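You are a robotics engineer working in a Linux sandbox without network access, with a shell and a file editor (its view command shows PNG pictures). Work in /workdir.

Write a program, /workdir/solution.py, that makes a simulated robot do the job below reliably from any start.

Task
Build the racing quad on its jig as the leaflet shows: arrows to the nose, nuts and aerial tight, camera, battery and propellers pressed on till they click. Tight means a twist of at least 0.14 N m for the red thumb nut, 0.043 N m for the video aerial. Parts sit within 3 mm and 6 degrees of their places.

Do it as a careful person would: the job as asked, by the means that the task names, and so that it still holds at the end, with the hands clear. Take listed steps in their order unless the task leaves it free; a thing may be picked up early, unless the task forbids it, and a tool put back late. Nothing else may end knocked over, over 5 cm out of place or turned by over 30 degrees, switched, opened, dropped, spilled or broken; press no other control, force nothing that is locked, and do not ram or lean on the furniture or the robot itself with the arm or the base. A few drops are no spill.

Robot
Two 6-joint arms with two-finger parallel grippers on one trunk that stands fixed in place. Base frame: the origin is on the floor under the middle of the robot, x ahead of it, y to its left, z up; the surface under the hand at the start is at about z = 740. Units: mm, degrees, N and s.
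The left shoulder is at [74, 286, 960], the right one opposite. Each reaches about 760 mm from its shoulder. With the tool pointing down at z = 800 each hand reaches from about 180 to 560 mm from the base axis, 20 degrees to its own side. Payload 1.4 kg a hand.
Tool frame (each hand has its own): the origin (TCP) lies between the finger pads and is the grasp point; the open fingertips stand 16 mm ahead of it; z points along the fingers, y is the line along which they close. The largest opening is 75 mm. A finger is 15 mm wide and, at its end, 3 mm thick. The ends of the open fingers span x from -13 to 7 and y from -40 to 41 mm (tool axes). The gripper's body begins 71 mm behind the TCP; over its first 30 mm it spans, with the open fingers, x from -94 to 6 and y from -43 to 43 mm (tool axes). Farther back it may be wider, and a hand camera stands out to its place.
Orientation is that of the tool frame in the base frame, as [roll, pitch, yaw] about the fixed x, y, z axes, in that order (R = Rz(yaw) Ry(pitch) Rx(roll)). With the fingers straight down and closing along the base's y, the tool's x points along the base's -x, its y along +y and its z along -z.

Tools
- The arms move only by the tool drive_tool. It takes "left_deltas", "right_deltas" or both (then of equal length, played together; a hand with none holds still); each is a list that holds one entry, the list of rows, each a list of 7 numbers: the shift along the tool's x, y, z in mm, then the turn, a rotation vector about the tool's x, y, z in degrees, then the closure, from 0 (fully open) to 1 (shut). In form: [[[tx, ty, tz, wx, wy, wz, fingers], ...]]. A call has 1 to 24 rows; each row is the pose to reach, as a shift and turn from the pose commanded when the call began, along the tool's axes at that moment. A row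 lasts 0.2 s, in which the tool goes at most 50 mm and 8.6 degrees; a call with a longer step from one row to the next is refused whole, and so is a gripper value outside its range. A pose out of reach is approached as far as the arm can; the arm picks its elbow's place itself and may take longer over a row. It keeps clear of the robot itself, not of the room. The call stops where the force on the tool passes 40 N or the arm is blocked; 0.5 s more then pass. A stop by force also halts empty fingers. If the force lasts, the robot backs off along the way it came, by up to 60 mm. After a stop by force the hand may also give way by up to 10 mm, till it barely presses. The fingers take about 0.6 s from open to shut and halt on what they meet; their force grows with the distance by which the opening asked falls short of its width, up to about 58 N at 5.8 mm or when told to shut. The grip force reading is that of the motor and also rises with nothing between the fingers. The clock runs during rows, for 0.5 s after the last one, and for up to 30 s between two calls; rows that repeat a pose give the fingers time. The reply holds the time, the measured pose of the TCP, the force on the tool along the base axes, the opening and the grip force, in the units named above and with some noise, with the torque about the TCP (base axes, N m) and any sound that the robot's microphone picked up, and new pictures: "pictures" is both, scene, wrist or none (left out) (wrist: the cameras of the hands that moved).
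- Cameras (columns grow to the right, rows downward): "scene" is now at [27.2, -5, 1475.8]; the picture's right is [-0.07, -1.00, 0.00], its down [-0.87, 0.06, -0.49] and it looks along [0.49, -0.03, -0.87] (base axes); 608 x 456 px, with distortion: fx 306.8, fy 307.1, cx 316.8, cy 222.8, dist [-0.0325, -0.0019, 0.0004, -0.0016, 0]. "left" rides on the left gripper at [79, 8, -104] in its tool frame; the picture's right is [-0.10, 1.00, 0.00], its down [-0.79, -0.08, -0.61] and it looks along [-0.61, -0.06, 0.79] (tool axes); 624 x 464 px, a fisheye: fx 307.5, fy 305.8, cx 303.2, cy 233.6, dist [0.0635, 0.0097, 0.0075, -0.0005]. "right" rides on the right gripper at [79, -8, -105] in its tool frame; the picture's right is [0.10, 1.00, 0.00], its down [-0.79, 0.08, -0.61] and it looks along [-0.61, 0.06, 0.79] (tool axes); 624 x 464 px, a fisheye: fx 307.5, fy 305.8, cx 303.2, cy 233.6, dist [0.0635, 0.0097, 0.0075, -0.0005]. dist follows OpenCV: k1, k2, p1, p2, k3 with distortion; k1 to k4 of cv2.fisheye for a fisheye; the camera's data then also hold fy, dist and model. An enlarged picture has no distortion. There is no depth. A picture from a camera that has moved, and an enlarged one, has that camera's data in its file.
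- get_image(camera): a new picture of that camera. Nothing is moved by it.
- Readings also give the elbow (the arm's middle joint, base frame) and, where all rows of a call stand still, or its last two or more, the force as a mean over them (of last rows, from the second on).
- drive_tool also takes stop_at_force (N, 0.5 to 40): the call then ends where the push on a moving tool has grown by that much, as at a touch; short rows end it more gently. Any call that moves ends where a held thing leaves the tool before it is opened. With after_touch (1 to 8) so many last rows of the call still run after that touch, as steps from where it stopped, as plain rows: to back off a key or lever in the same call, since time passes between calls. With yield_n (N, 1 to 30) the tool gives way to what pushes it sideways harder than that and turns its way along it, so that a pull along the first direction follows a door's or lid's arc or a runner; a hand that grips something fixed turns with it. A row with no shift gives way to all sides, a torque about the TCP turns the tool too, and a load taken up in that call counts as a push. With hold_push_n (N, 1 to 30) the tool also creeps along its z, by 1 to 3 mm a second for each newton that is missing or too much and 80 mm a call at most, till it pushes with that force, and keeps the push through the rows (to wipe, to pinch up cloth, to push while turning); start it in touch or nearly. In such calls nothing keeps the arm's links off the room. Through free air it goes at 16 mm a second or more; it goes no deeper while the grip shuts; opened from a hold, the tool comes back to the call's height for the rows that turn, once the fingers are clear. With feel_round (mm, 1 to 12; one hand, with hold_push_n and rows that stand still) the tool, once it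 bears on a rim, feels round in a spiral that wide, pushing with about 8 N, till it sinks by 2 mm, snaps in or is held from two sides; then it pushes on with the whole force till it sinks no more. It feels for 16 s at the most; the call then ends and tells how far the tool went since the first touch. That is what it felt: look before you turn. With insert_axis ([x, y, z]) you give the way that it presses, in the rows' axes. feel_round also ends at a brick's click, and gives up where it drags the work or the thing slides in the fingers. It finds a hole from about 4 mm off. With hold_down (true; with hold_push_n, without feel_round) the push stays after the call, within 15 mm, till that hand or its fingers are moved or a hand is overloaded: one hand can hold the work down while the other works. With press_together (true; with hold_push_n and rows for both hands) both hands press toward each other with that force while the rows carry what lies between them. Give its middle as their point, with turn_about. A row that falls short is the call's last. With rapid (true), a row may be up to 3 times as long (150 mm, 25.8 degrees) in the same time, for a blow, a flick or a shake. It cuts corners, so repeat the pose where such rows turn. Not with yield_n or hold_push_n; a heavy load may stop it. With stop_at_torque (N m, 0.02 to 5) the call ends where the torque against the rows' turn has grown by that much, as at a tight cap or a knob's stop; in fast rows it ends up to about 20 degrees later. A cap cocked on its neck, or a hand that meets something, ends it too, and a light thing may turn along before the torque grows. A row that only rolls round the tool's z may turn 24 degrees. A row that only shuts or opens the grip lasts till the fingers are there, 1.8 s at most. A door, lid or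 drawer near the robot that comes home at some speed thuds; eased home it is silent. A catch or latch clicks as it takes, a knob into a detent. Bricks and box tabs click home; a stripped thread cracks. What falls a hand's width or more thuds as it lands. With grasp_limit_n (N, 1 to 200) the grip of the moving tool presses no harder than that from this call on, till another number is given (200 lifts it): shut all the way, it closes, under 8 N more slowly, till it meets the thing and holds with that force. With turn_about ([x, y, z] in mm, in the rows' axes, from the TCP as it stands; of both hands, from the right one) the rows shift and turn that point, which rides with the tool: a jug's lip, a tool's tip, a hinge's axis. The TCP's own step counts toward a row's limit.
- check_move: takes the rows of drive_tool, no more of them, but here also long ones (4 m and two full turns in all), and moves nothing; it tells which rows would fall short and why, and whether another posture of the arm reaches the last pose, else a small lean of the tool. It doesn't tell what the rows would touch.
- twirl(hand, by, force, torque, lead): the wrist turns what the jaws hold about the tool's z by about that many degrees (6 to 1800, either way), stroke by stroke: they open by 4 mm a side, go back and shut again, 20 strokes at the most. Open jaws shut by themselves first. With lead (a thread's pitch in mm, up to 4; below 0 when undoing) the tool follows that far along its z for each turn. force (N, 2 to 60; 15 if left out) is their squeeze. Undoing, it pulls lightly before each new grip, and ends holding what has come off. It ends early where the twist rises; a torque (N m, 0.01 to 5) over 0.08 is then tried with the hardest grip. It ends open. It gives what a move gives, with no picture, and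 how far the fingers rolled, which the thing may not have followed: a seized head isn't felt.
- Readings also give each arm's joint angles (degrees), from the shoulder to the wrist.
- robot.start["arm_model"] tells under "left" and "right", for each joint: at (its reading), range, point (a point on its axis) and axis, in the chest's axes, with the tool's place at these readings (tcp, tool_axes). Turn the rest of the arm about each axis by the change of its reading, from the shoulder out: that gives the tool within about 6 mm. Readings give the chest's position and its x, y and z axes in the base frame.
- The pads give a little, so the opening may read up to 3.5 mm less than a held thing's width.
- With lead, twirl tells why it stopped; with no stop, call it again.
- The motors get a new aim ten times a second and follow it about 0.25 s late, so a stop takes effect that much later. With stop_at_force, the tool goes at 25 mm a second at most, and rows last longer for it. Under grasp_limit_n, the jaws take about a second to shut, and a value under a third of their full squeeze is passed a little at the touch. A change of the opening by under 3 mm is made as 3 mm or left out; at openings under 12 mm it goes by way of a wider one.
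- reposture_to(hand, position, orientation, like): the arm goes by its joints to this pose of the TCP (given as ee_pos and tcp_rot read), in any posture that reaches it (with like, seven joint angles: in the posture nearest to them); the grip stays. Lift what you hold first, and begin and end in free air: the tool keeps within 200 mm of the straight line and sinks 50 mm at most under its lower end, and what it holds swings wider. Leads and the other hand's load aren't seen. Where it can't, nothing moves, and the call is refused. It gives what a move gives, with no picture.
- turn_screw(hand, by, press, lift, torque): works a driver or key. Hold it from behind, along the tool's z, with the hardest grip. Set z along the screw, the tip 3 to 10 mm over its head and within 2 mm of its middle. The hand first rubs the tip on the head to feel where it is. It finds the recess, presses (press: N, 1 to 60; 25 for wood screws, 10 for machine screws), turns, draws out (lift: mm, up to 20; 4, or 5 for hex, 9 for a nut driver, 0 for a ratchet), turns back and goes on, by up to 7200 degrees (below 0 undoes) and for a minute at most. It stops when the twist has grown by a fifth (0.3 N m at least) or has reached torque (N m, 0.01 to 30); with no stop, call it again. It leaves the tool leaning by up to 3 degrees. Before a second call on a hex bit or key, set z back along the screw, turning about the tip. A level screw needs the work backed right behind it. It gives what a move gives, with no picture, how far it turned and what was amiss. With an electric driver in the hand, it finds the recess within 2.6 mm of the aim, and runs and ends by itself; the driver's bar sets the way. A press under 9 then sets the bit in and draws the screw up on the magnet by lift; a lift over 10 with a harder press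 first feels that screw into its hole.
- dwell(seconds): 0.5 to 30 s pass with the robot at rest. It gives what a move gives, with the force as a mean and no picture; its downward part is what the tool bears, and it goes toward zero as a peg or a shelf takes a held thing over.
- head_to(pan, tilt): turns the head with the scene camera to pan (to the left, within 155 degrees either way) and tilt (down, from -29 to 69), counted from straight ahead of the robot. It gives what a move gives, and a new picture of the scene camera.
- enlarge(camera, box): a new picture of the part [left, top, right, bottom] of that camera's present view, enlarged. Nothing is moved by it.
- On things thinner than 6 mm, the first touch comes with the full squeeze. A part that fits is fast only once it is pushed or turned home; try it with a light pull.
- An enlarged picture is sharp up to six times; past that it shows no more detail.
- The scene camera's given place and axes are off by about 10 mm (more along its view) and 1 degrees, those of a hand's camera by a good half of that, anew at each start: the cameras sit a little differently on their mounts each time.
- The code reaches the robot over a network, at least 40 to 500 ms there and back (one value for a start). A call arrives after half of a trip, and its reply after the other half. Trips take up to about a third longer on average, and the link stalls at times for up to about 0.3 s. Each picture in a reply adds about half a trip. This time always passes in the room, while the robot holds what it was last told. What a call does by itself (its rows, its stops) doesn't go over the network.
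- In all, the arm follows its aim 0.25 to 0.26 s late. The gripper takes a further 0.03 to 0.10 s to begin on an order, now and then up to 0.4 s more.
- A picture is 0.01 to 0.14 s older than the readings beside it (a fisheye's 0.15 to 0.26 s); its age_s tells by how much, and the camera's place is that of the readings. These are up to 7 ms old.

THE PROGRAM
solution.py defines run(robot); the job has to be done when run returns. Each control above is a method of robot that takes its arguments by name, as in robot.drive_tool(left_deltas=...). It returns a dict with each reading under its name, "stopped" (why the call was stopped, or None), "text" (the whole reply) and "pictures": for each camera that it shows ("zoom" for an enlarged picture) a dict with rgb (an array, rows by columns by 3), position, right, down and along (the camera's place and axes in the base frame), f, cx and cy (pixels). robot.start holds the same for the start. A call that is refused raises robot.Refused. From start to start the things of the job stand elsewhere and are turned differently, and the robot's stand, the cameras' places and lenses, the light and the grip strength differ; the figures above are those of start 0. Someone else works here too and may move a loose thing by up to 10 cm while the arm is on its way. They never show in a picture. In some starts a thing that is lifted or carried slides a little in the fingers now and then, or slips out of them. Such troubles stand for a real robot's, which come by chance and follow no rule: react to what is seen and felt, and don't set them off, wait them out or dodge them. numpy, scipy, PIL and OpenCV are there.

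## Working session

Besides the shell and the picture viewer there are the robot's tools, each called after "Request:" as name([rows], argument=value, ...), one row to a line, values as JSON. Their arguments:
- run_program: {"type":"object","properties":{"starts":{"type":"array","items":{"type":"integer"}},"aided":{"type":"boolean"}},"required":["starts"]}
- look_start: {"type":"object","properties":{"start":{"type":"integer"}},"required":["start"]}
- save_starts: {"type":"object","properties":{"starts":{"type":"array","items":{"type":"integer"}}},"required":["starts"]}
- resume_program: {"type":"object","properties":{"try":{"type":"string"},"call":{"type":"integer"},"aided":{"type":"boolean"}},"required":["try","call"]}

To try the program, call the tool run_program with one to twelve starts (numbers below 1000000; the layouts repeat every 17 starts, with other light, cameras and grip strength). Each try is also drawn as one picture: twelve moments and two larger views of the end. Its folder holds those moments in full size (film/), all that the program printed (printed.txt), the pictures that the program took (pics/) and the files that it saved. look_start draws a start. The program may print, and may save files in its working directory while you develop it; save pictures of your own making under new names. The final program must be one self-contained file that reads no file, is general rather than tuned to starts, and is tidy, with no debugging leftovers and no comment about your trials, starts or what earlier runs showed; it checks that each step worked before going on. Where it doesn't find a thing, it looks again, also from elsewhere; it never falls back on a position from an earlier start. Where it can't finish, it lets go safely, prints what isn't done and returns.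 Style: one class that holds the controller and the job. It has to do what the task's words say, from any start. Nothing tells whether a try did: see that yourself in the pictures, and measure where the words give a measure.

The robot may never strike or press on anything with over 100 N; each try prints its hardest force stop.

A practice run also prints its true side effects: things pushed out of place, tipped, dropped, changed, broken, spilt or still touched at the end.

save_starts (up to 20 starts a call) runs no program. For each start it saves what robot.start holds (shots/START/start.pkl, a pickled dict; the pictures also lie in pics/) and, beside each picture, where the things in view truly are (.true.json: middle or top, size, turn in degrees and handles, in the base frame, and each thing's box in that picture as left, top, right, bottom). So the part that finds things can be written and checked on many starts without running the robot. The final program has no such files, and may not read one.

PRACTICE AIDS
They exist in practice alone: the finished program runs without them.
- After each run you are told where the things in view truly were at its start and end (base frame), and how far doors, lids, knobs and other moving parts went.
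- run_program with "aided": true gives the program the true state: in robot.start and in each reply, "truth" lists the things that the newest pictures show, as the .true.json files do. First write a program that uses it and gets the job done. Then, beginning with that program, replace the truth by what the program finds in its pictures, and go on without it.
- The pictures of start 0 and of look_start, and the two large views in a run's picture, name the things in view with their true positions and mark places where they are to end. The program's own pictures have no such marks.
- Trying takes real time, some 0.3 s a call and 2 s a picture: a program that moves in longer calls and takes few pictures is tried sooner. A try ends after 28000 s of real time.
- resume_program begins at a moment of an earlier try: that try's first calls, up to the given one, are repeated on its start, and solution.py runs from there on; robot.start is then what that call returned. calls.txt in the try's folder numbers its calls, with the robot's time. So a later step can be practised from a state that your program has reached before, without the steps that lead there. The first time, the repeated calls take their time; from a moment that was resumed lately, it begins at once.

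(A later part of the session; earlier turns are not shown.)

```bash
cd /workdir; cat src/g_planning.py
```

```text
# ---------------------------------------------------------------- room for the hand

CELL, FAR = 1.25, 75.0
PEDESTAL_X, PEDESTAL_Z = 170.0, 895.0


def map_space(scene, walls):
    """For each millimetre of height, a map of how far it is to the nearest thing that stands so high."""
    things = [thing for thing in scene if thing.name != "leaflet"]
    corners = [carry(thing.T, thing.form.corners)[:, :2] for thing in things]
    origin = np.vstack(corners).min(0) - FAR
    tops = np.zeros(((np.vstack(corners).max(0) + FAR - origin) / CELL).astype(int), np.float32)
    for thing, outline in zip(things, corners):
        low, high = ((np.array([outline.min(0), outline.max(0)]) - origin) / CELL).astype(int)
        cells = np.mgrid[low[0]:high[0] + 2, low[1]:high[1] + 2].reshape(2, -1)
        eye = thing.T[:3, 3] + 20000 * UP
        rays = unit(np.c_[origin + CELL * cells.T, np.full(cells.shape[1], TABLE_Z)] - eye)
        depth = cast(thing.form, carry(inverse(thing.T), eye), rays @ thing.T[:3, :3])[0]
        tops[tuple(cells)] = np.maximum(tops[tuple(cells)], eye[2] + rays[:, 2] * depth - TABLE_Z)
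    gaps = np.empty((int(tops.max()) + 2, *tops.shape), np.uint8)
    for level, layer in enumerate(gaps):
        layer[:] = np.minimum(cv2.distanceTransform((tops <= level).view(np.uint8), cv2.DIST_L2, 3), FAR / CELL) * CELL * 3
    return Record(origin=origin, gaps=gaps, walls=walls)


def room(space, points, radii):
    """Two least gaps of a set of balls: the level one to the things, and half that to the walls and the robot's pedestal."""
    level = np.floor(points[..., 2] - radii - TABLE_Z - 0.2).astype(int)
    cells = np.clip((points[..., :2] - space.origin) / CELL + 0.5, 0, np.array(space.gaps.shape[1:]) - 1).astype(int)
    gap = np.where(level < 0, 0, space.gaps[level.clip(0, len(space.gaps) - 1), cells[..., 0], cells[..., 1]] / 3 - CELL / 2)
    clear = np.maximum(points[..., 0] - PEDESTAL_X, points[..., 2] - PEDESTAL_Z)
    for middle, normal, half_width in space.walls:
        clear = np.minimum(clear, np.maximum((middle - points) @ normal, np.abs((middle - points) @ unit(np.cross(UP, normal))) - half_width))
    return np.array([(gap - radii).min(-1), (clear - radii - 3).min(-1) / 2])


def hand_balls():
    """The hand as balls (x, y, z, radius, share of the opening that is added to y)."""
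    balls = []
    for z in (*np.arange(16, -10, -2.5), *np.arange(-12, -57, -5.5)):
        _, back, inner, thickness, _ = [np.interp(-z, -FINGER[:, 0], column) for column in FINGER.T]
        radius = max(0.0, -9 - z) * 0.09
        for x in np.linspace(back - 1, 7, int((8 - back) / (2.5 + radius)) + 1):
            balls += [(x, y * side, z, radius, side / 2) for y in (inner + radius, thickness) for side in (1, -1)]
    balls += [(x, y, z, 8, 0) for x in np.linspace(-91, 3, 10) for y in np.linspace(-40, 40, 9) for z in (-72,)]
    balls += [(x, y, -98, 8, 0) for x in (-91, -44, 3) for y in (-40, 0, 40)]
    balls += [(-44, 0, -115, 38, 0), (-44, 0, -160, 46, 0), (10, 0, -130, 22, 0), (48, 0, -122, 22, 0), (83, 0, -109, 23, 0)]
    return np.array(balls).T


HAND_BALLS = hand_balls()


def hand_room(space, tools, openings):
    """The room around the hand at each of these poses."""
    x, y, z, radii, share = HAND_BALLS
    y = y + share * np.reshape(openings, (-1, 1))
    local = np.stack(np.broadcast_arrays(x, y, z), -1)
    return room(space, local @ tools[:, :3, :3].transpose(0, 2, 1) + tools[:, None, :3, 3], radii)


def arm_room(space, arm, postures):
    balls = links_of(arm.side, postures + joint_errors(arm, arm.errors, postures))[1]
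    return room(space, carry(stand_error(arm, arm.errors), balls), np.array([55, 50, 52, 55]))


def joint_room(postures):
    return np.minimum(postures - LOWEST, HIGHEST - postures).min(-1)


# ---------------------------------------------------------------- grasps
# A grasp is a pose of the tool in the part's frame.  Only the firm ones are used to seat a part.

PAD = np.array([(x, 0, z) for z in np.arange(16, -1, -0.5) for x in np.arange(6, -6.3 - 0.83 * (16 - z), -0.5)])
PITCHES = (0, 12, -12, 22, -22, 32, -32, 40, -40, 46, -46)
REGRASP_COST = 14.0

# The attitudes in which a part may be laid down on its way to standing upright.
STOPOVERS = {**{name: kind.attitudes[:3] for name, kind in KINDS.items()}, **dict.fromkeys(BOARDS, ON_ITS_SIDES + [(0, 90), (0, -90)])}


def grasps_at(point, yaws, width, floor, handicap=0.0):
    """Grasps from above whose pads meet at a point of the part, with the fingertips at the height floor.
    At yaw 0 they close along the part's y."""
    grasps = []
    for pitch in PITCHES:
        R = DOWN @ turn("y", -pitch)
        pad = PAD @ R.T
        lift = floor - pad[:, 2].min()
        middle = pad[np.abs(pad[:, 2] + lift - point[2]) < 0.6, 0].mean()
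        grasps += [Record(T=flat(*point[:2], 0, yaw + half) @ pose((-middle, 0, lift), R), width=width, cost=handicap, firm=True, rough=False)
                   for yaw in yaws for half in (0, 180)]
    return grasps


def grasps_round(point, axis, width, depth):
    """Grasps from all sides that close along one of the part's axes, with the point that deep between the pads."""
    onto = {"x": turn("z", 90), "y": np.eye(3), "z": turn("x", 90)}[axis]
    angles = [quarter + angle for quarter in (0, 90, 180, 270) for angle in (0, 15, 30, 39, 43, 47, 51, 60, 75)]
    return [Record(T=pose(point, onto @ turn("YZ", (angle, half))) @ pose((0, 0, depth - 16)), width=width, cost=1.0, firm=False,
                   rough=False) for angle in angles for half in (0, 180)]


def grasps_on_side(height, radius):
    """Grasps on a round part that lies on its side, that far along its axis."""
    grasps = grasps_at((0, 0, 0), [0], 2 * radius, max(1.2 - radius, -6), 1)
    for grasp in grasps:
        grasp.T, grasp.firm = pose((0, 0, height), turn("y", 90)) @ grasp.T, False
    return grasps


def grasps_on_grommets():
    """Slanting grasps on two of a board's grommets, by which it is stood on its edge and tipped over."""
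    return [Record(T=flat(0, 0, 0, yaw) @ flip @ grasp.T, width=grasp.width, cost=2.0, firm=False, rough=False)
            for yaw in range(0, 360, 90) for flip in (np.eye(4), pose((0, 0, 12), turn("x", 180)))
            for grasp in grasps_at((STACK, 0, 8), [0], 37.6, 2.5) if grasp.T[0, 2] < -0.6]


def make_grasps():
    plate = grasps_at((0, 0, 29), (45, 135), 46.1, 21)
    for i in (-1, 1):
        plate += grasps_at((STACK * i, 0, 29), [0], 33.5, 21, 1) + grasps_at((0, STACK * i, 29), [90], 33.5, 21, 1)
    arm = grasps_at((MOTOR, 0, 14), range(0, 180, 15), 25, 9, 16)
    for x, handicap in (14, 1.5), (26, 0.3), (38, 0), (52, 1.5):
        arm += grasps_at((x, 0, 3.8), [0], 14, 1.3, handicap)
    board = grasps_at((0, 0, 7), (45, 135), 50.2, 2.5) + grasps_at((0, 0, 3.6), (0, 90), 36.4, 1.5, 5) + grasps_on_grommets()
    propeller = grasps_at((0, 0, 6), (0,), 14, 2) + grasps_at((0, 0, 6), (-15, 15), 14, 2, 3) + grasps_at((0, 0, 6), (-28, 28), 14, 2, 5)
    camera = grasps_at((0, 0, 20.5), [0], 19.2, 15.5) + grasps_round((4.3, 0, 19.5), "x", 27.8, 3.5)
    camera += grasps_round((0, 0, 13), "y", 19.2, 3.5) + grasps_round((0, 0, 13.15), "z", 26.3, 3.5)
    return {"bottom plate": plate, "green arm": arm, "purple arm": arm, **dict.fromkeys(BOARDS, board), "camera": camera,
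            "sleeve": grasps_at((0, 0, 34), [0], 12, 26) + grasps_on_side(31, 6),
            "top plate": grasps_at((0, 0, 5.5), [0], 38, 1),
            "nut": grasps_at((0, 0, 10), [0], 19.4, 5.5) + grasps_on_side(4.5, 9.7) + grasps_on_side(10, 9.7),
            "aerial": grasps_at((0, 0, 59), [0], 17.8, 52) + grasps_on_side(58, 8.9),
            "green propeller": propeller, "purple propeller": propeller,
            "battery": grasps_at((0, 0, 18), [0], 31, 11.5) + grasps_at((0, 0, 18), [90], 59.8, 11.5, 1)}


def pinches_on(part):
    """Rough grasps from many sides, on any piece of a part as it lies.  The part may turn in them."""
    turns = part.T[:3, :3].T @ np.array([turn("z", yaw) @ DOWN @ turn("yx", (-pitch, lean)) for yaw in range(0, 360, 15)
                                         for pitch in (0, 15, -15, 30, -30, 42) for lean in (0, 10, -10, 19, -19, 27, -27)])
    grasps = []
    for piece, middle in zip(part.form.solids, part.form.middles):
        rates = np.array([1, -1])[:, None, None] * (turns[:, :, 1] @ piece.faces[:, :3].T)
        ends = -(piece.faces @ (*middle, 1)) / np.maximum(rates, 1e-6)
        square = np.take_along_axis(rates, ends.argmin(2)[..., None], 2).min((0, 2))
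        for R, (ahead, behind), squareness in zip(turns, ends.min(2).T, square):
            if squareness > 0.83 and 4 < ahead + behind < 60 and np.ptp(piece.corners @ part.T[2, :3]) > 4.5:
                grasps += [Record(T=pose(middle, R) @ pose((0, (ahead - behind) / 2, depth - 16)), width=ahead + behind, firm=False,
                                  rough=True, cost=20 - depth + 50 * (1 - squareness) + norm(middle - part.form.middle) / 10)
                           for depth in (0.5, 3, 6)]
    return grasps


def alike_poses(name, T):
    """The poses in which a part is the same as in T."""
    return np.array([T @ flat(0, 0, 0, yaw) for yaw in range(0, 360, KINDS[name].period or 15)])


def rate_grasps(space, arm, tools, widths, lift):
    """The cost of having the hand at each pose and up to lift above it, and how wide it had best open there.
    At width 0 the fingers stay shut."""
    costs, openings = np.full(len(tools), np.inf), widths + 0.0
    above = raised(tools, lift)
    above[:, :2, 3] += 7 * unit((tools[:, :3, 3] - shoulder_of(arm.side))[:, :2])
    postures = posture_for(arm, np.array([tools, above]))
    spare = joint_room(postures).min(0)
    able = np.nonzero((spare > 2) & (arm_room(space, arm, postures).min((0, 1)) > 0) & (tools[:, 2, 2] < -0.5)
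                      & (np.abs(tools[:, 2, 1]) * np.sign(widths) < 0.5))[0]
    able = able[hand_room(space, tools[able], widths[able]).min(0) > -0.7]
    if len(able):
        tried = np.minimum(widths[able] + np.array([[16], [12], [9], [6.5]]) * np.sign(widths[able]), 75)
        gaps = np.array([hand_room(space, tools[able], opening).min(0) for opening in tried])
        openings[able] = tried[gaps.argmax(0), np.arange(len(able))]
        gap, reach = gaps.max(0), norm((tools[able, :3, 3] - shoulder_of(arm.side))[:, :2])
        costs[able] = np.where(gap > 0.9, 0.8 * np.maximum(5 - gap, 0) ** 2, np.inf) + 7 * (1 + tools[able, 2, 2])
        costs[able] += np.maximum(14 - spare[able], 0) ** 2 / 30 + np.maximum(reach - 480, 0) ** 2 / 2000
        sight = np.linspace((0, 0, 12), arm.mount[:3, 3], 21)[4:] @ tools[able, :3, :3].transpose(0, 2, 1) + tools[able, None, :3, 3]
        costs[able] += 6 * (room(space, sight, 1.5)[0] < 0)
    return costs, openings


def rate_site(space, arms, grasps, poses, lift=65, turning=False):
    """For each arm and grasp, the best of the alike poses of a part, its cost and the opening there.
    For turning, the hand has to be free to make a clockwise stroke from that pose."""
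    tools = (poses[:, None] @ np.array([grasp.T for grasp in grasps])).reshape(-1, 4, 4)
    widths = np.tile([grasp.width for grasp in grasps], len(poses))
    rated = np.array([rate_grasps(space, arm, tools, widths, lift) for arm in arms])
    costs, openings = rated.reshape(len(arms), 2, len(poses), -1).transpose(1, 2, 0, 3)
    strokes = np.zeros_like(costs)
    if turning:
        steps = np.arange(3, 11)
        runs = np.maximum.accumulate([np.roll(costs, k, 0) for k in range(11)])[steps] + 50 / steps[:, None, None, None] - 5
        costs, strokes = runs.min(0), steps[runs.argmin(0)] * 360 / len(poses)
    best = costs.argmin(0)
    openings, strokes = (np.take_along_axis(values, best[None], 0)[0] for values in (openings, strokes))
    return Record(costs=costs.min(0), poses=poses[best], openings=openings, strokes=strokes)


def footprint(form, T):
    """Some points of a shape's plan, just over its lowest point."""
    points = carry(T, form.edges[::len(form.edges) // 50, :3])
    return points * (1, 1, 0) + (carry(T, form.corners)[:, 2].min() + 1) * UP


def on_table(table, point, margin):
    return cv2.pointPolygonTest(table[:, :2].astype(np.float32), tuple(point[:2]), True) > margin


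def free_spots(space, table, form):
    """Two spots of the bare table, with room for the shape, that both hands reach."""
    grid = np.mgrid[table[:, 0].min():table[:, 0].max():15, table[:, 1].min():table[:, 1].max():15].reshape(2, -1).T
    grid = np.array([(*p, TABLE_Z) for p in grid if on_table(table, p, 25 + form.radius / 2)])
    ring = np.array([0.7 * form.radius * turn("z", yaw)[0] for yaw in range(0, 360, 30)] + [(0, 0, 0)]) + UP
    gaps = room(space, grid[:, None, None] + ring[:, None], 0).min(0)
    reach = np.max([norm((grid - shoulder_of(side))[:, :2]) for side in SIDES], 0)
    merit = gaps.clip(0, 50).mean(1) + gaps.min(1).clip(0, 30) - 0.3 * np.maximum(reach - 480, 0) - 0.6 * np.maximum(290 - grid[:, 0], 0)
    first = grid[merit.argmax()]
    return first, grid[(merit - 200 * (norm(grid - first) < 110)).argmax()]


def free_places(space, table, name, form, attitudes):
    """Poses in which a part can be laid down on the bare table."""
    places = [flat(*spot, yaw) @ resting(form, attitude) for spot in free_spots(space, table, form) for attitude in attitudes
              for yaw in np.arange(0, 360 if any(attitude) else KINDS[name].period or 1, 22.5)]
    return [T for T in places if room(space, footprint(form, T), 0).min() > 9]


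def first_move(arms, grasps, start, goal, stops=()):
    """The first of the cheapest moves that take a part from one rated site to another, by way of stops."""
    handicaps = np.array([grasp.cost for grasp in grasps])
    finish = goal.costs + [0 if grasp.firm else np.inf for grasp in grasps]
    onward = finish[None]
    for _ in range(4 if stops else 0):
        holding = onward.min(0) + handicaps
        onward = np.array([finish] + [stop.costs + REGRASP_COST + (stop.costs + holding).min() for stop in stops])
    costs = start.costs + handicaps + onward
    site, *choice = np.unravel_index(costs.argmin(), costs.shape)
    end, choice = [goal, *stops][site], tuple(choice)
    hardship = (start.costs + handicaps).min() if np.isfinite(costs.min()) else np.inf
    return Record(cost=costs.min(), hardship=hardship, final=end is goal, arm=arms[choice[0]], grasp=grasps[choice[1]],
                  start=start.poses[choice], goal=end.poses[choice], opening=start.openings[choice], release=end.openings[choice],
                  stroke=end.strokes[choice])


def touches_on(part):
    """Poses of the shut hand whose fingertips bear on a part's top, over its centre."""
    spot = carry(part.T, part.form.centre)
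    eye = spot + 20000 * UP
    rays = unit(spot + 3 * np.c_[CORNERS, np.zeros(4)] - eye)
    spot[2] = eye[2] + (rays[:, 2] * trace([part], eye, rays)[0]).max()
    return np.array([pose(spot, turn("z", yaw) @ DOWN @ turn("yx", (-pitch, lean))) @ pose((-6 * np.sign(pitch), 0, -16))
                     for yaw in range(0, 360, 15) for pitch in (0, 20, -20, 35, -35, 45) for lean in (0, 15, -15, 30, -30, 42, -42)])


def best_drag(space, others, table, arms, grasps, part):
    """The best way to drag a part, under shut fingertips, to where it is easily grasped.
    They bear on it behind its centre, so that it doesn't tip."""
    touches, foot = touches_on(part), footprint(part.form, part.T)
    fitness = [rate_grasps(space, arm, raised(touches, 3.5), np.zeros(len(touches)), 65)[0] for arm in arms]
    handicaps = np.array([grasp.cost if grasp.firm else REGRASP_COST for grasp in grasps])
    best = Record(cost=np.inf)
    for bearing in range(0, 360, 20) if foot[0, 2] < TABLE_Z + 4 else ():
        shifts = np.arange(0, 141, 7)[:, None] * turn("z", bearing)[:, 0]
        gaps = room(others, foot + shifts[:, None], 0)
        crowding = np.cumsum(np.maximum(np.minimum(gaps[:, :1], 3) - gaps, 0).sum(0))
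        for k in (6, 10, 15, 20):
            place = shifted(part.T, shifts[k])
            cost = crowding[k] + k / 4 + np.maximum(15 - gaps[:, k].min(), 0)
            if cost > min(best.cost, 40) or not on_table(table, carry(place, part.form.middle), 20 + part.form.radius / 2):
                continue
            cost += (rate_site(others, arms, grasps, alike_poses(part.name, place)).costs + handicaps).min()
            for arm, order in zip(arms, np.argsort(fitness)):
                tools = shifted(touches[order[:30]], -shifts[1] / 2)
                costs = np.max([rate_grasps(others if j else space, arm, shifted(tools, shifts[j] + 3.5 * UP), np.zeros(30), 55)[0]
                                for j in (0, k // 3, 2 * k // 3, k)], 0)
                if cost + costs.min() < best.cost:
                    best = Record(cost=cost + costs.min(), arm=arm, part=part, grasp=None, tool=tools[costs.argmin()], shift=shifts[k])
    best.hardship = best.cost + 6
    return best


def best_release(space, table, arm, part, T, grasp):
    """The best way to let a part, now turned as in T, down on the bare table: as low and as nearly upright as the grasp allows."""
    righting = unit(np.cross(T[:3, 2], UP)) * tilt_of(T)
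    turns = [flat(0, 0, 0, yaw) @ pose_of(np.r_[0, 0, 0, share * righting]) @ pose(rotation=T[:3, :3]) @ pose(-part.form.middle)
             for share in (1, 0.85, 0.7, 0.5, 0.3, 0) for yaw in range(0, 360, 30)]
    falls = np.repeat([0, 3, 8, 16, 30], len(turns))
    lows = np.array([raised(R, fall - carry(R, part.form.corners)[:, 2].min()) for fall, R in zip(falls, turns * 5)])
    best = Record(cost=np.inf)
    for spot in free_spots(space, table, part.form):
        goals = shifted(lows, spot)
        costs, openings = rate_grasps(space, arm, goals @ grasp.T, np.full(len(goals), grasp.width), 50)
        costs += [tilt_of(goal) / 4 + max(0, 8 - room(space, footprint(part.form, goal), 0).min()) for goal in goals] + falls / 2
        if costs.min() < best.cost:
            best = Record(cost=costs.min(), final=False, arm=arm, part=part, grasp=grasp, goal=goals[costs.argmin()],
                          release=openings[costs.argmin()])
    return best


def best_pinch(space, others, table, arms, part):
    """The best way to take a part that lies awkwardly by any piece of it, and to let it down elsewhere."""
    grasps, best = pinches_on(part), Record(cost=np.inf, hardship=np.inf)
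    if grasps:
        start = rate_site(space, arms, grasps, part.T[None])
        costs = start.costs + [grasp.cost for grasp in grasps]
        for choice in zip(*np.unravel_index(np.argsort(costs, None)[:min(12, np.isfinite(costs).sum())], costs.shape)):
            move = best_release(others, table, arms[choice[0]], part, part.T, grasps[choice[1]])
            if move.cost + costs[choice] < best.cost:
                best = move
                best.cost, best.hardship = move.cost + costs[choice], costs[choice] + 6
                best.start, best.opening = part.T, start.openings[choice]
    return best


def vantage(space, arms, point, roll):
    """The arm and the pose of its hand that give a good view of a point, or None."""
    options = [(30.0, None, None)]
    for arm in arms:
        out = point - shoulder_of(arm.side)
        turns = [turn("z", np.degrees(np.arctan2(out[1], out[0])) + roll) @ DOWN @ turn("y", pitch) for pitch in (20, 10, 0, -12, -25)]
        tools = np.array([pose(point - distance * (R @ arm.mount[:3, 2]), R) for R in turns for distance in (130, 170)])
        costs = rate_grasps(space, arm, tools, np.full(len(tools), 60.0), 10)[0] + 0.3 * np.arange(len(tools)) + 3 * arm.parked
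        options.append((costs.min(), arm, tools[costs.argmin()]))
    return min(options, key=lambda option: option[0])[1:]


# ---------------------------------------------------------------- ways through the air

def park_posture(side):
    return np.array([10 * SIDES[side], -20, 90, 75, 0, 0.0])


def line(a, b, stride):
    """Poses from a to b, b included, no farther apart than stride mm or a fifth as many degrees."""
    change = step_of(inverse(a) @ b)
    count = int(max(norm(change[:3]), 5.5 * norm(change[3:])) / stride) + 1
    return [a @ pose_of(change * (k + 1) / count) for k in range(count)]


def within_reach(arm, T):
    """The pose, drawn towards the shoulder as far as the joints need."""
    inward = unit((shoulder_of(arm.side) - T[:3, 3]) * (1, 1, 0))
    drawn = np.array([shifted(T, pull * inward) for pull in range(0, 120, 3)])
    return drawn[np.minimum(joint_room(posture_for(arm, drawn)), 2).argmax()]


def way_between(space, arm, start, goal, opening, load):
    """Postures that lead from one pose of the hand to another, as low as is safe, or None.
    The load is given as points in the tool frame."""
    def least_room(postures):
        tools = true_tool(arm, links_of(arm.side, postures)[0], arm.errors)
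        gaps = [hand_room(space, tools, opening), arm_room(space, arm, postures) + 4]
        if len(load):
            gaps.append(room(space, load @ tools[:, :3, :3].transpose(0, 2, 1) + tools[:, None, :3, 3], 8) + 8)
        return np.min(gaps, 0), tools[:, :3, 3]

    low, best = min(start[2, 3], goal[2, 3]), (-3, None)
    for height, pull in sorted(((h, p) for h in range(0, 200, 15) for p in (0, 0.1, 0.2, 0.35, 0.6)), key=lambda c: c[0] + 200 * c[1]):
        ends = [within_reach(arm, raised(T, max(0, low + height - T[2, 3]))) for T in (start, goal)]
        a, b = posture_for(arm, np.array(ends))
        share = np.linspace(0, 1, 2 + int(np.abs(b - a).max() / 2))[:, None]
        middle = a + (b - a) * share
        middle[:, 1:4] += (park_posture(arm.side) - middle)[:, 1:4] * pull * np.sin(np.pi * share) ** 0.7
        way = np.vstack([posture_for(arm, np.array(line(start, ends[0], 15))), middle,
                         posture_for(arm, np.array(line(ends[1], goal, 15)))])
        gaps, places = least_room(way)
        wanted = [gaps[:, [k]] - 2 + np.outer((1 / 12, 0), norm(places - places[k])) for k in (0, -1)]
        margin = (gaps - np.minimum(np.min(wanted, 0), 9)).min()
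        if margin >= 0:
            return way
        best = max(best, (margin, way), key=lambda option: option[0])
    return best[1]
```

```bash
cd /workdir; sed -n 1156,1198p runs/035_start32/log.txt | cut -c1-200; echo; sed -n 1223,1269p runs/035_start31/log.txt | cut -c1-200; echo; sed -n 1417,1472p runs/035_start30/log.txt | cut -c1-200
```

```text
MOVE 24 done 16 call 822
  823 drive l n14  [477.  107.6 872.3] F [ 2. -0.  0.] o 75.0 g 0.0  
  824 LOOK f677 1.2s tip [ 0.5  1.8  0.2  0.   0.1 -0. ] ji83 ra91 topl72 bopl30 grar68 grar37 puar68 rebo62 blbo42 yebo40 pupr92 nu76 nu79 ca74 sl84 sl84 puar65
 MOTOR [-0.1  0.6  0.6 -0.1  0.2  0.1] change 0.1
 pick green propeller left cost 3.4 final w 14 at [-5.  0. 19.] pitch 22 22 open 30.0 30.0 stroke 0.0 from [419. 527. 740.] to [563.  68. 785.]
  825 drive l n24  [442.9 474.7 852.6] F [-0. -1.  0.] o 29.4 g 0.1  
  826 drive l n4  [409.5 528.2 825.7] F [1. 0. 0.] o 29.4 g 0.0  
  827 drive l n10  [406.6 529.6 803.1] F [ 0. -0.  0.] o 29.4 g 0.0  
   miss [ 3.5 -2.  -2.1] [ 0.1 -0.8 -0.5] r422
  828 LOOK f509 0.1s tip [ 0.8 -1.5  0.2  0.2  0.2  0.1] grpr72 pupr75
  829 drive l n15  [405.4 526.1 764. ] F [-0.  0.  1.] o 29.4 g 0.1  
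   miss [ 0.3  2.1 -0.8] [ 0.  -0.7 -0.7] r422
  830 LOOK f883 0.5s tip [-0.  -0.4  0.1 -0.   0.1  0. ] grpr48 pupr49
  831 drive l n1 grasp_lim=45.0 [403.8 526.2 765. ] F [-1. -0.  0.] o 13.0 g 38.2  
  832 drive l n5  [401.6 524.1 806.1] F [ 1. -0. -0.] o 13.0 g 39.0  
   HELD 0.78 199 [ 0.3  0.   0.7  0.1 -0.2  0.6] 
  834 drive l n24  [560.3 261.  841.4] F [-1.  0. -1.] o 13.0 g 38.1  
  835 drive l n14  [557.   61.3 860.2] F [-4.  2. -1.] o 13.0 g 38.4  
  836 drive l n10  [556.   60.5 832. ] F [-4.  2.  0.] o 13.0 g 37.8  
   miss [-4.8  3.1  2.2] [-0.  -0.4 -0.5] r548
  837 LOOK f784 0.4s tip [-0.2  0.2 -0.6  0.   0.1 -0. ] ji89 ra96 topl81 grar76 grpr54 nu62 grip [ 0.1 -0.  -0.   0.  -0.2  0. ] 
  838 drive l n11  [562.6  61.6 831.1] F [ 0. -0.  1.] o 13.0 g 38.3  
   miss [ 0.5 -0.3  0.7] [ 0.  -0.5 -0.6] r548
  839 LOOK f759 0.4s tip [-0.1 -0.4  0.1  0.  -0.   0.1] ji92 ra96 topl82 grar79 grpr55 nu62 grip [-0.1  0.  -0.   0.   0.4  0. ] 
  840 drive l n15  [563.   62.1 814.6] F [0. 0. 1.] o 13.0 g 38.2  
  841 LOOK f841 0.4s tip [ 0.  -0.3 -0.   0.  -0.   0. ] ji88 ra97 topl80 grar72 grpr54 grip [-0.  -0.   0.2 -0.1 -0.4 -0. ] 
 at [ 1.4  0.1  1.5  0.3 -1.2 -0.8]
 ON
  842 drive l n7  [564.   59.8 814.4] F [ 1. -0.  3.] o 13.0 g 38.0  
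  843 LOOK f837 0.4s tip [ 0.3  1.1  0.1 -0.   0.  -0.1] ji88 ra96 topl77 grar70 grpr51 grip [-0.1  0.  -0.   0.1  0.2  0. ] 
 at [ 2.8 -0.2  0.7  0.2 -0.4 -0.9]
 PRESS 22
  844 drive l n14  [565.   60.2 815.2] F [ 3. -2. -0.] o 13.0 g 37.9  
 PRESS 30
  845 drive l n17  [564.   58.9 812.1] F [-1.  2.  2.] o 13.0 g 37.5 stopped in row 13 (left hand): the arm was blocked (hand on something outside); the commanded pose is now the measured one heard: s
 STRAIGHTEN
  846 LOOK f837 0.4s tip [ 0.6  1.4  0.2 -0.1  0.  -0. ] ji91 ra95 topl80 grar68 grpr51 grip [-0.2 -0.1 -0.2 -0.1 -1.3 -0.2] 
 at [ 3.2  0.7 -0.  -0.5 -1.2 -0.3]
  847 drive l n1  [563.4  58.5 811.7] F [-1.  1.  1.] o 29.9 g 0.1  stops so far: 1
  848 drive l n4  [558.1  62.  836.6] F [ 0.  0. -0.] o 29.9 g 0.0  stops so far: 1
  849 LOOK f620 0.3s tip [-1.6 -0.5 -0.7  0.1  0.3  0.7] ji64 ra94 topl97 grar78 grpr75 nu54
 seated True [ 0.1  0.1  0.9  0.7 -0.2 -0.8]
MOVE 25 done 17 call 849

MOVE 25 done 17 call 873
  874 drive l n12  [ 296.1  338.2 1127.1] F [-1.  0. -2.] o 29.9 g 0.1  
  875 drive r n10  [ 447.  -207.4  888.1] F [1. 0. 1.] o 74.9 g 0.1  
  876 LOOK f643 0.5s tip [ 0.5 -1.  -0.8  0.2  0.1  0.3] ji47 topl66 bopl54 grar75 grar62 puar83 puar81 rebo68 blbo50 pupr79 ba100 nu77 ca81 sl85 nu77
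 MOTOR [-0.4 -0.3 -0.5 -0.1 -0.3 -0.3] change -0.1
 pick green propeller right cost 0.3 final w 14 at [-3.  0. 19.] pitch 12 12 open 30.0 30.0 stroke 0.0 from [310.  94. 740.] to [ 518. -182.  785.]
  877 drive r n11  [310.6  92.9 823.6] F [-2. -3. -0.] o 30.0 g 0.0  
  878 drive r n10  [312.8  92.6 799.1] F [-0. -1.  0.] o 30.0 g 0.0  
   miss [ 0.5  0.  -0.2] [ 0.5 -0.2 -0.1] r463
  879 LOOK f497 0.1s tip [-0.9  0.3  0.1 -0.   0.1 -0.1] grpr90 pupr65
  880 drive r n15  [313.7  90.7 758.3] F [-1. -1.  1.] o 30.0 g 0.1  
   miss [-1.2  0.  -0.9] [ 0.  -0.1  0.1] r463
  881 LOOK f736 0.2s tip [-0.1 -0.2 -0.2  0.   0.1 -0. ] grpr60
  882 drive r n1 grasp_lim=45.0 [314.5  93.2 760.6] F [ 0. -1.  0.] o 12.9 g 36.4  
  883 drive r n6  [313.4  92.5 798.6] F [-1. -1. -1.] o 12.9 g 37.0  
   HELD 0.80 186 [-0.2  0.2 -0.1  0.3 -0.4 -0.4] 
  885 drive r n23  [ 522.9 -175.4  849.7] F [ 1.  1. -0.] o 12.9 g 37.2  
  886 drive r n10  [ 524.3 -177.7  824.1] F [ 0. -0.  1.] o 12.9 g 36.8  
   miss [1.2 2.  2.8] [ 0.3 -0.5  0.3] r472
  887 LOOK f632 0.4s tip [-0.3  0.3  0.5  0.   0.1  0.1] ji100 ra99 topl94 grar67 grpr59 nu64 grip [-0.1 -0.1 -0.1 -0.2  0.6  0.1] 
  888 drive r n11  [ 523.5 -181.3  819.4] F [ 0. -0. -0.] o 12.9 g 37.5  
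   miss [-0.2 -0.5 -1.5] [ 0.1 -0.5  0.2] r471
  889 LOOK f623 0.4s tip [-0.2  0.  -0.   0.1  0.   0. ] ji100 ra99 topl96 grar72 grpr52 nu62 grip [-0.   0.   0.   0.  -0.2  0. ] 
  890 drive r n15  [ 524.6 -180.6  806.1] F [1. 1. 3.] o 12.9 g 37.6  
  891 LOOK f629 0.3s tip [ 0.   0.  -0.1  0.   0.   0. ] ji100 ra99 topl89 grar57 grpr66 nu42 grip [ 0.   0.  -0.   0.1  0.  -0.1] 
 at [ 0.5  0.2  1.9  0.3 -0.5 -0.7]
 ON
  892 drive r n7  [ 526.1 -178.2  805.6] F [-0.  0.  4.] o 12.9 g 36.8  
  893 LOOK f626 0.3s tip [ 0.3 -0.4  0.1 -0.   0.   0.1] ji100 ra98 topl89 grar71 grpr70 nu37 grip [ 1.  -0.1 -1.   0.  -0.1  0. ] SLID
 at [-0.3  0.4  2.3  0.6 -0.5 -2.2]
 PRESS 22
  894 drive r n14  [ 526.3 -177.2  804.8] F [ 0. -0.  0.] o 12.9 g 37.0  heard: snap
 STRAIGHTEN
  895 LOOK f616 0.3s tip [ 0.1 -1.5 -0.2  0.1  0.   0.1] ji99 ra98 topl84 grar71 grpr62 nu42 grip [-0.1  0.  -0.1 -0.   0.  -0. ] 
 at [-0.5  3.2  1.4 -0.1 -0.3  0. ]
  896 drive r n13  [ 525.6 -177.9  804.8] F [ 1. -0.  0.] o 12.9 g 37.3  
  897 LOOK f616 0.3s tip [-0.1  0.1  0.  -0.   0.1 -0. ] ji96 ra97 topl84 grar69 grpr66 nu34 grip [-0. -0.  0. -0.  0.  0.] 
 at [-0.6  2.7  1.1  0.3 -0.4  0. ]
  898 drive r n13  [ 525.  -178.2  805.1] F [-0. -0. -0.] o 12.9 g 36.6  
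  899 LOOK f616 0.3s tip [ 0.3 -0.5 -0.3 -0.   0.1  0. ] ji97 ra98 topl84 grar47 grpr69 nu42 grip [-0.1  0.  -0.  -0.   0.   0. ] 
 at [-0.6  2.   1.2  0.4 -0.4 -0.1]
  900 drive r n13  [ 525.3 -178.4  804.9] F [0. 0. 0.] o 12.9 g 37.1  
  901 drive r n1  [ 525.9 -178.1  807.1] F [-2.  0. -0.] o 29.9 g 0.0  
  902 drive r n5  [ 524.2 -179.4  839.8] F [-1. -1.  0.] o 29.9 g 0.1  
  903 LOOK f529 0.2s tip [-0.4  0.2 -0.5  0.   0.2 -0.1] ji98 ra96 topl75 grar48 grpr77 nu62 ca41
 seated True [ 0.   0.2  0.9  0.5 -0.5 -1.6]
MOVE 26 done 18 call 903

MOVE 30 done 18 call 1044
  1045 drive r n6  [ 471.6 -115.9  868.2] F [ 0.  1. -0.] o 75.0 g 0.1  stops so far: 2
  1046 LOOK f599 1.4s tip [-0.5  0.5 -0.6 -0.1  0.1  0.1] ji80 ra94 topl68 grar67 grar74 puar58 blbo35 yebo33 grpr0 ae94 nu70 ca73 sl86 bopl39 nu33 rebo60 pupr75
 MOTOR [ 0.4  0.4  0.5  0.2 -0.3 -1.3] change -0.4
 pick green propeller left cost 19.6 final w 14 at [ 6.  2. 18.] pitch 40 40 open 30.0 30.0 stroke 0.0 from [409. 411. 740.] to [557. -65. 785.]
  1047 drive r n13  [ 303.4 -340.2 1128.2] F [1. 1. 2.] o 75.0 g 0.0  stops so far: 2
  1048 drive l n17  [421.  396.2 828.3] F [-2.  0.  0.] o 29.7 g 0.0  stops so far: 2
  1049 drive l n10  [420.1 397.1 805.4] F [ 0. -0. -0.] o 29.7 g 0.0  stops so far: 2
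   miss [4.9 3.4 6.2] [ 0.5  2.2 -0.7] r366
  1050 LOOK f446 0.2s tip [ 1.   0.   0.2  0.1  0.1 -0.2] grpr66
  1051 drive l n15  [412.4 400.6 758.7] F [ 0. -0.  0.] o 29.7 g 0.0  stops so far: 2
   miss [-0.4 -2.  -0.3] [ 0.6  2.  -0.8] r366
  1052 LOOK f869 0.4s tip [ 0.1 -0.1  0.2  0.   0.   0. ] grpr45
  1053 drive l n1 grasp_lim=45.0 [413.  400.4 760.7] F [-1.  0. -1.] o 12.1 g 43.3  stops so far: 2
  1054 drive l n6  [413.7 399.8 802.8] F [1. 1. 0.] o 12.1 g 42.9  stops so far: 2
   HELD 0.50 153 [-0.5  0.2  0.5  0.5  0.6 -0.2] 
  1056 drive l n24  [535.1 198.2 821.2] F [ 2. -1.  0.] o 12.1 g 42.6  stops so far: 2
  1057 drive l n24  [556.7 -56.4 836.1] F [-4.  4. -1.] o 12.1 g 42.7  stops so far: 2
  1058 drive l n2  [552.2 -78.4 838.5] F [-4.  4.  0.] o 12.1 g 42.4  stops so far: 2
  1059 drive l n10  [552.3 -80.2 816.2] F [ 0. -0.  2.] o 12.1 g 42.7  stops so far: 2
   miss [ 0.7  3.7 -7.2] [ 0.8  1.5 -0.3] r612
  1060 LOOK f847 0.8s tip [-0.5 -0.2  0.1  0.   0.   0.3] topl74 grar45 nu36 grpr40 grip [ 0.2  0.2 -0.4 -0.2  0.1  1. ] SLID
  1061 drive l n12  [554.8 -75.4 818.9] F [ 1. -0.  1.] o 12.1 g 42.6  stops so far: 2
   miss [-1.  -1.  -3.8] [ 0.8  2.1 -0.4] r612
  1062 LOOK f849 0.7s tip [-0.1  0.1 -0.4 -0.   0.   0.2] ra94 topl74 grar49 nu40 grpr49 grip [-0.3 -0.1  0.5  1.   0.1 -0. ] SLID
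  1063 drive l n11  [553.4 -76.5 821.8] F [-4.  3.  0.] o 12.1 g 41.9  stops so far: 2
   miss [-1.   0.8 -1.6] [ 1.   2.1 -0.5] r611
  1064 LOOK f843 0.7s tip [-0.2 -0.3  0.2  0.  -0.   0.1] ra86 topl76 grar47 nu47 grpr45 grip [-0.   0.   0.1  0.2  0.1 -0. ] 
  1065 drive l n15  [555.5 -76.8 810.1] F [-0.  0.  1.] o 12.1 g 42.1  stops so far: 2
  1066 LOOK f858 0.7s tip [ 0.2  0.5 -0.1  0.   0.   0.1] topl68 grar31 nu40 grpr51 grip [-0.3 -0.   0.1 -0.3  1.6 -0.3] SLID
 at [-0.  -0.5  3.7  1.4 -3.4 -0. ]
 ON
  1067 drive l n7  [556.7 -78.6 808.4] F [-0.  1.  3.] o 12.1 g 41.9  stops so far: 2
  1068 LOOK f860 0.8s tip [ 0.2  0.8 -0.3 -0.1  0.1  0. ] topl58 nu24 grpr47 grip [-0.1  0.   0.4  0.3 -0.9  0.1] SLID
 at [-3.  -0.1  2.6  0.8 -0.8 -0.7]
 PRESS 22
  1069 drive l n15  [558.6 -81.  820.7] F [-2.  3. -0.] o 12.1 g 41.9  stops so far: 2
 PRESS 30
  1070 drive l n18  [555.6 -78.7 809.6] F [-2.  0.  0.] o 12.1 g 42.4 stopped in row 13 (left hand): the arm was blocked; the commanded pose is now the measured one stops so far: 3 stopped in row 13 (
 PRESS 37
  1071 drive l n22  [555.7 -78.6 804.8] F [-9.  5.  7.] o 12.1 g 42.3 stopped in row 12 (left hand): the arm was blocked; the commanded pose is now the measured one heard: snap stops so far: 4 stopped
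 STRAIGHTEN
  1072 LOOK f860 0.9s tip [ 1.3  1.2  0.5 -0.2 -0.1 -0.1] topl50 nu28 grpr51 grip [-1.  -0.  -0.7 -0.2  2.4 -0.1] SLID
 at [  2.2  -1.5   1.1   2.2   1.6 179. ]
  1073 drive l n13  [554.2 -78.3 806.1] F [-0. -1.  2.] o 12.1 g 41.7  stops so far: 4
  1074 LOOK f862 0.8s tip [ 0.  -0.7  0.2  0.1 -0.1 -0. ] topl55 nu32 grpr55 grip [ 0.  -0.  -0.   0.  -0.2 -0.1] 
 at [  1.8  -3.5   1.4   2.8   1.8 178.1]
  1075 drive l n13  [554.9 -77.7 806. ] F [-0. -0.  2.] o 12.1 g 41.7  stops so far: 4
  1076 LOOK f862 0.8s tip [-0.8 -1.2 -0.1  0.1  0.   0.1] topl55 nu32 grpr53 grip [ 0.  -0.   0.   0.  -0.1 -0. ] 
 at [  1.9  -3.1   1.5   2.4   2.  178.4]
  1077 drive l n13  [555.1 -77.5 806. ] F [-1. -0.  2.] o 12.1 g 41.8  stops so far: 4
  1078 drive l n1  [546.6 -74.1 793.8] F [ 2. -2. -0.] o 29.9 g 0.0  stops so far: 4
  1079 drive l n4  [536.2 -66.2 808.5] F [ 0. -0. -0.] o 29.9 g 0.0  stops so far: 4
  1080 LOOK f800 0.8s tip [ 1.5  2.  -0.9 -0.3  0.  -0.2] ji0 topl52 yebo9 sl72 bopl55 nu18 grpr14
 seated True [0. 0. 0. 0. 0. 0.]
MOVE 31 done 19 call 1080
```

```bash
cd /workdir; sed -n 505,520p src/h_builder.py; sed -n 1209,1321p runs/035_start30/log.txt | cut -c1-200
```

```text
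                break
        return height

    def press(self, arm, force):
        """Presses the held part straight down and eases off again; each joint is commanded past its place by as much as it gives."""
        posture = posture_of(arm.side, pose(arm.read[:3, 3], arm.aim[:3, :3]))
        forces = np.r_[np.arange(3, force, 3), force, force, np.arange(force - 5, 0, -5), 0]
        self.drive(arm, list(links_of(arm.side, posture + np.outer(forces, give_of(arm.side, posture, arm.grip[:3, 3])))[0]))

    def clicked(self):
        return "snap" in self.sounds

    def click(self, arm, height):
        """Presses ever harder till the part clicks, but only once if it seems to rest on a ledge; tells if that is all that can be done."""
        for force in CLICK_FORCES:
            if self.clicked():
MOVE 24 done 16 call 874
  875 drive l n13  [351.4 121.2 886.1] F [ 1. -1.  1.] o 75.0 g 0.0  
  876 LOOK f886 1.3s tip [ 1.   1.1  0.1  0.1  0.  -0.5] ji46 topl66 grar72 puar64 puar76 blbo12 yebo30 pupr59 ba94 ae50 nu68 sl77 sl13 bopl34 rebo34
 MOTOR [ 0.1 -0.4  0.6 -0.1  0.   0.1] change -0.4
 pick green propeller left cost 18.4 final w 14 at [-6. -3. 17.] pitch 46 46 open 23.0 30.0 stroke 0.0 from [589. 337. 740.] to [411.  86. 785.]
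  877 drive l n9  [586.3 323.7 819.3] F [ 0. -1.  0.] o 22.7 g 0.0  
  878 drive l n10  [585.7 324.5 795.5] F [-1. -0.  1.] o 22.7 g 0.0  
   miss [ 1.   0.5 -0.4] [-0.  -0.1  0. ] r523
  879 LOOK f361 0.1s tip [-0.1 -0.6  0.1  0.1 -0.  -0.1] grpr79
  880 drive l n15  [584.2 326.8 755. ] F [-0. -1.  0.] o 22.7 g 0.1  
   miss [-0.6 -1.1 -0.7] [-0.2 -0.1  0.1] r523
  881 LOOK f874 0.3s tip [-0.3 -0.1 -0.3  0.   0.1  0. ] grpr49
  882 drive l n17  [585.1 325.2 754.9] F [-1. -0.  0.] o 22.7 g 0.0  
   miss [-0.9  0.4 -1.2] [-0.1  0.3  0.2] r524
  883 LOOK f872 0.3s tip [ 0.1 -0.1  0.1  0.  -0.  -0. ] grpr54
  884 drive l n1 grasp_lim=45.0 [585.2 324.4 755.5] F [-1. -0. -0.] o 12.3 g 28.0  
  885 drive l n5  [584.6 323.8 796.3] F [ 2.  0. -1.] o 12.1 g 41.0  
   HELD 0.59 144 [ 0.4  0.2  0.5  0.5 -1.1  0.5] 
  887 drive l n23  [408.8  74.4 849.1] F [0. 0. 1.] o 12.1 g 41.0  
  888 drive l n10  [408.6  75.3 819.8] F [-0.  0.  0.] o 12.1 g 40.9  
   miss [ 1.4 -1.4  1.6] [-0.3 -0.1  0.4] r404
  889 LOOK f846 1.6s tip [-0.2  0.2 -0.2  0.1  0.1 -0.1] ji49 topl72 grar50 grar57 puar57 puar20 blbo33 yebo29 grpr62 pupr68 ae59 sl44 bopl23 rebo40 grip [ 0.5 -0.6 -1.  -1.8  1.2 -1.4] SLID
  890 drive l n11  [407.6  75.4 817.2] F [-0. -1.  1.] o 12.1 g 41.1  
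   miss [-0.8  0.1 -0.7] [-0.3  0.1  0.1] r405
  891 LOOK f852 1.6s tip [-0.  -0.4  0.   0.  -0.  -0.1] ji59 topl76 grar51 puar55 puar61 blbo35 yebo40 grpr49 pupr63 ae58 sl8 bopl24 rebo40 grip [ 0.  -0.  -0.  -0.4 -0.  -0.1] 
  892 drive l n15  [409.5  74.1 803.5] F [-1. -0.  2.] o 12.1 g 41.2  
  893 LOOK f855 1.7s tip [ 0.1 -0.1 -0.2  0.  -0.  -0. ] ji54 topl79 grar46 puar66 puar38 blbo41 yebo61 grpr83 pupr64 ae70 bopl16 rebo35 grip [ 0.5 -0.  -0.7 -0.2  0.1 -0.2] SLID
 at [ 1.2  0.5  2.6 -0.1 -0.6  0.3]
 ON
  894 drive l n7  [408.6  72.  802.9] F [-3.  2.  4.] o 12.1 g 40.9  
  895 LOOK f855 1.7s tip [ 1.   1.3 -0.  -0.3 -0.1 -0.2] ji64 topl75 grar44 grar44 puar63 puar7 blbo41 yebo58 grpr48 pupr63 ae73 bopl14 rebo33 grip [-0.1 -0.1 -0.1 -0.2  0.6 -0.1] 
 at [ 1.4  0.5  2.   0.5 -0.   1.7]
 PRESS 22
  896 drive l n14  [408.8  72.1 803.8] F [-0.  0. -1.] o 12.1 g 40.8  
 PRESS 30
  897 drive l n17  [409.5  73.2 804.1] F [-0.  1.  1.] o 12.1 g 41.0 stopped in row 10 (left hand): the arm was blocked; the commanded pose is now the measured one stops so far: 1 stopped in row 10 (l
 PRESS 37
  898 drive l n22  [410.6  73.9 804.4] F [-1. -0.  1.] o 12.1 g 40.6 stopped in row 9 (left hand): the arm was blocked; the commanded pose is now the measured one stops so far: 2 stopped in row 9 (lef
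  899 drive l n1  [407.6  75.7 801.6] F [-0. -0.  1.] o 29.9 g 0.1  stops so far: 2
TROUBLE the green propeller did not click
  900 drive l n5  [399.2  80.8 832.7] F [ 1.  0. -0.] o 29.9 g 0.0  stops so far: 2
  901 drive l n14  [ 308.6  340.1 1124.1] F [-0. -1. -2.] o 29.9 g 0.2  stops so far: 2
SURVEY 911 gone []
FOUND 911  n 23 0s
MOVE 25 done 16 call 911
  912 drive l n12  [343.6 123.3 881.8] F [-0. -1.  1.] o 74.8 g 0.1  stops so far: 2
  913 LOOK f893 1.5s tip [ 0.3  0.4  0.2  0.2 -0.  -0.5] ji59 topl61 grar53 puar65 puar73 blbo15 yebo34 grpr16 ba94 ae44 nu35 sl56 sl69 bopl34 rebo35
  914 drive l n11  [338.9  47.  878.4] F [ 3. -0. -0.] o 74.8 g 0.1  stops so far: 2
  915 LOOK f710 1.3s tip [ 0.7  0.2 -0.1  0.  -0.  -0.3] ji92 topl70 grar60 puar65 puar64 grpr68 pupr38 ba66 ae59 nu38 sl35 sl3 bopl43
 MOTOR [ 0.1  0.1 -0.1 -0.  -0.1 -3.2] change -3.4
 pick green propeller left cost 0.0 final w 14 at [-2.  0. 18.] pitch 0 0 open 30.0 30.0 stroke 0.0 from [409.  84. 787.] to [413.  87. 785.]
  916 drive l n13  [401.5  72.1 855.8] F [-3.  2. -0.] o 29.7 g 0.1  stops so far: 2
  917 drive l n10  [399.9  75.5 833.4] F [ 1. -1.  1.] o 29.7 g 0.1  stops so far: 2
   miss [ -8.7   1.6 -11.2] [ 0.9  2.4 -1. ] r409
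  918 LOOK f409 1.6s tip [-0.2 -1.1  0.1  0.  -0.1 -0.1] ji59 tr76 topl60 grar67 puar61 puar59 blbo12 yebo24 grpr65 pupr76 ba62 ae50 sl52 bopl48 rebo51
  919 drive l n15  [409.5  76.1 804.3] F [ 1. -2. -0.] o 29.7 g 0.1  stops so far: 2
   miss [-0.3 -0.3 -0.1] [ 0.8  2.3 -1. ] r409
  920 LOOK f643 1.1s tip [-0.1  0.1  0.1  0.   0.  -0. ] ji38 grar64 puar53 puar68 blbo5 grpr51 ba56 ae17 bopl27 rebo27
  921 drive l n1 grasp_lim=45.0 [408.2  76.5 804.3] F [-1.  1.  0.] o 13.0 g 41.0  stops so far: 2
 ON
  922 drive l n7  [408.   73.5 803.8] F [1. 0. 4.] o 13.0 g 40.3  stops so far: 2
  923 LOOK f582 1.2s tip [ 0.7  1.5  0.2 -0.   0.  -0.2] ji51 grar68 puar60 puar65 blbo8 grpr62 ba50 ae47 bopl45 rebo26 grip [-0.6 -0.6 -0.4  0.7 -2.9 -4.9] SLID
 at [ 1.1 -0.5  2.  -1.3 -1.   5.3]
 PRESS 22
  924 drive l n14  [407.3  73.6 806.1] F [ 2. -1. -0.] o 13.0 g 40.9  stops so far: 2
 PRESS 30
  925 drive l n17  [406.9  74.2 808.6] F [-3.  2. -1.] o 13.0 g 40.3  stops so far: 2
 PRESS 37
  926 drive l n22  [407.4  74.1 810.7] F [-2.  1.  0.] o 13.0 g 40.5  stops so far: 2
  927 drive l n1  [408.2  74.  812.9] F [-2.  1. -1.] o 29.9 g 0.0  stops so far: 2
TROUBLE the green propeller did not click
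  928 drive l n5  [409.8  73.4 853.6] F [-4.  2. -0.] o 29.9 g 0.0  stops so far: 2
  929 drive l n13  [ 316.8  334.7 1137.9] F [1. 0. 2.] o 29.9 g 0.1  stops so far: 2
SURVEY 939 gone []
FOUND 939  n 23 0s
MOVE 26 done 16 call 939
  940 drive l n12  [350.6 119.9 892.4] F [-2.  2. -1.] o 74.6 g 0.0  stops so far: 2
  941 LOOK f878 1.4s tip [ 0.5  0.8  0.7  0.1 -0.  -0. ] ji61 topl58 grar45 puar67 puar78 blbo16 yebo19 grpr19 pupr55 ba90 ae48 nu50 sl63 sl22 bopl31 rebo30
  942 drive l n11  [345.4  41.3 889.3] F [2. 0. 0.] o 74.6 g 0.1  stops so far: 2
  943 LOOK f729 1.3s tip [ 0.8  1.1  0.8  0.1  0.1 -0.1] ji86 topl65 grar53 puar68 puar62 grpr60 pupr64 ba64 ae83 nu73 sl49 sl21 bopl44
 MOTOR [ 0.1  0.2 -0.1  0.  -0.1 -0.6] change -1.1
 pick green propeller left cost 0.0 final w 14 at [ 2. -0. 18.] pitch 0 0 open 30.0 30.0 stroke 0.0 from [409.  84. 787.] to [411.  85. 785.]
  944 drive l n13  [408.6  68.9 866.7] F [-1.  2. -0.] o 30.6 g 0.1  stops so far: 2
  945 drive l n10  [408.8  70.5 844.6] F [-1.  0.  0.] o 30.6 g 0.1  stops so far: 2
   miss [1.5 1.  0.4] [ 0.9  2.5 -0.8] r409
  946 LOOK f439 1.5s tip [ 0.  -0.6  0.1  0.1 -0.1  0.2] ji76 tr72 topl60 grar60 puar58 puar70 blbo24 yebo17 grpr56 pupr77 ba61 ae52 bopl37 rebo47
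  947 drive l n15  [406.3  73.1 803.3] F [-1.  0. -1.] o 30.6 g 0.1  stops so far: 2
   miss [-2.1 -0.3 -0.9] [ 0.8  2.5 -1. ] r409
  948 LOOK f667 0.9s tip [-0.1 -0.2 -0.1  0.  -0.   0. ] ji49 grar67 puar47 puar46 blbo6 grpr58 ba59 ae9 bopl28 rebo29
  949 drive l n17  [408.3  71.8 805.2] F [ 0. -0. -1.] o 30.6 g 0.0  stops so far: 2
   miss [0.2 0.  0.9] [ 0.8  2.4 -0.9] r409
  950 LOOK f660 1.0s tip [-0.   0.1 -0.1  0.   0.  -0. ] ji52 grar71 puar47 puar58 blbo6 grpr55 ba61 ae7 bopl30 rebo32
  951 drive l n1 grasp_lim=45.0 [408.   71.8 806.2] F [ 1. -0.  0.] o 13.0 g 32.8  stops so far: 2
 ON
  952 drive l n7  [410.7  71.5 805.8] F [ 1. -0.  4.] o 12.8 g 39.4  stops so far: 2
  953 LOOK f577 1.3s tip [ 0.4  0.8  0.3  0.  -0.  -0.1] ji56 grar68 puar59 puar64 blbo12 yebo19 grpr69 ba50 ae45 bopl47 rebo51 grip [ 0.9 -0.5 -0.6  0.7 -2.4 -6.7] SLID
 at [-1.2  0.6  2.4  1.7  0.4  6.1]
 PRESS 22
  954 drive l n14  [409.1  71.9 807. ] F [-1.  1. -1.] o 12.8 g 38.9  heard: snap stops so far: 2
 STRAIGHTEN
  955 LOOK f578 1.1s tip [ 1.1  0.1 -0.2 -0.1 -0.1 -0.1] ji59 grar45 puar58 puar61 blbo39 yebo15 grpr70 ba50 ae51 bopl48 rebo44 grip [ 0.1 -0.2  0.   0.4 -0.3 -0.2] 
 at [-0.9  1.2  3.3  1.8  0.2  6.4]
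  956 drive l n13  [409.8  72.5 805.1] F [-0.  1.  0.] o 12.8 g 39.5  stops so far: 2
  957 LOOK f578 1.0s tip [-0.2 -0.6 -0.1  0.  -0.   0.1] ji53 grar49 puar61 puar61 blbo31 grpr71 ba50 ae43 bopl48 rebo54 grip [ 0.   0.1  0.  -0.1 -0.2 -0.3] 
 at [-1.3  1.   1.6  1.7  0.3  6.3]
  958 drive l n13  [409.9  72.8 804.8] F [-1.  1.  0.] o 12.8 g 39.8  stops so far: 2
  959 LOOK f578 1.0s tip [-0.1 -0.2 -0.   0.  -0.   0. ] ji54 grar45 puar55 puar66 blbo14 grpr71 ba51 ae44 bopl44 rebo46 grip [ 0.  -0.  -0.   0.   0.1 -0. ] 
 at [-1.2  0.2  1.1  1.7  0.2  6.2]
  960 drive l n1  [410.4  72.6 805.1] F [-1.  1.  0.] o 29.7 g 0.0  stops so far: 2
  961 drive l n4  [412.   71.3 838.7] F [ 3. -2.  0.] o 29.7 g 0.0  stops so far: 2
  962 LOOK f521 1.2s tip [ 0.9  0.4 -0.2 -0.  -0.1 -0.1] ji76 topl50 grar44 puar52 puar72 blbo15 yebo23 grpr12 pupr64 ba54 ae49 bopl44 rebo37
 seated True [0. 0. 0. 0. 0. 0.]
MOVE 27 done 17 call 962
```

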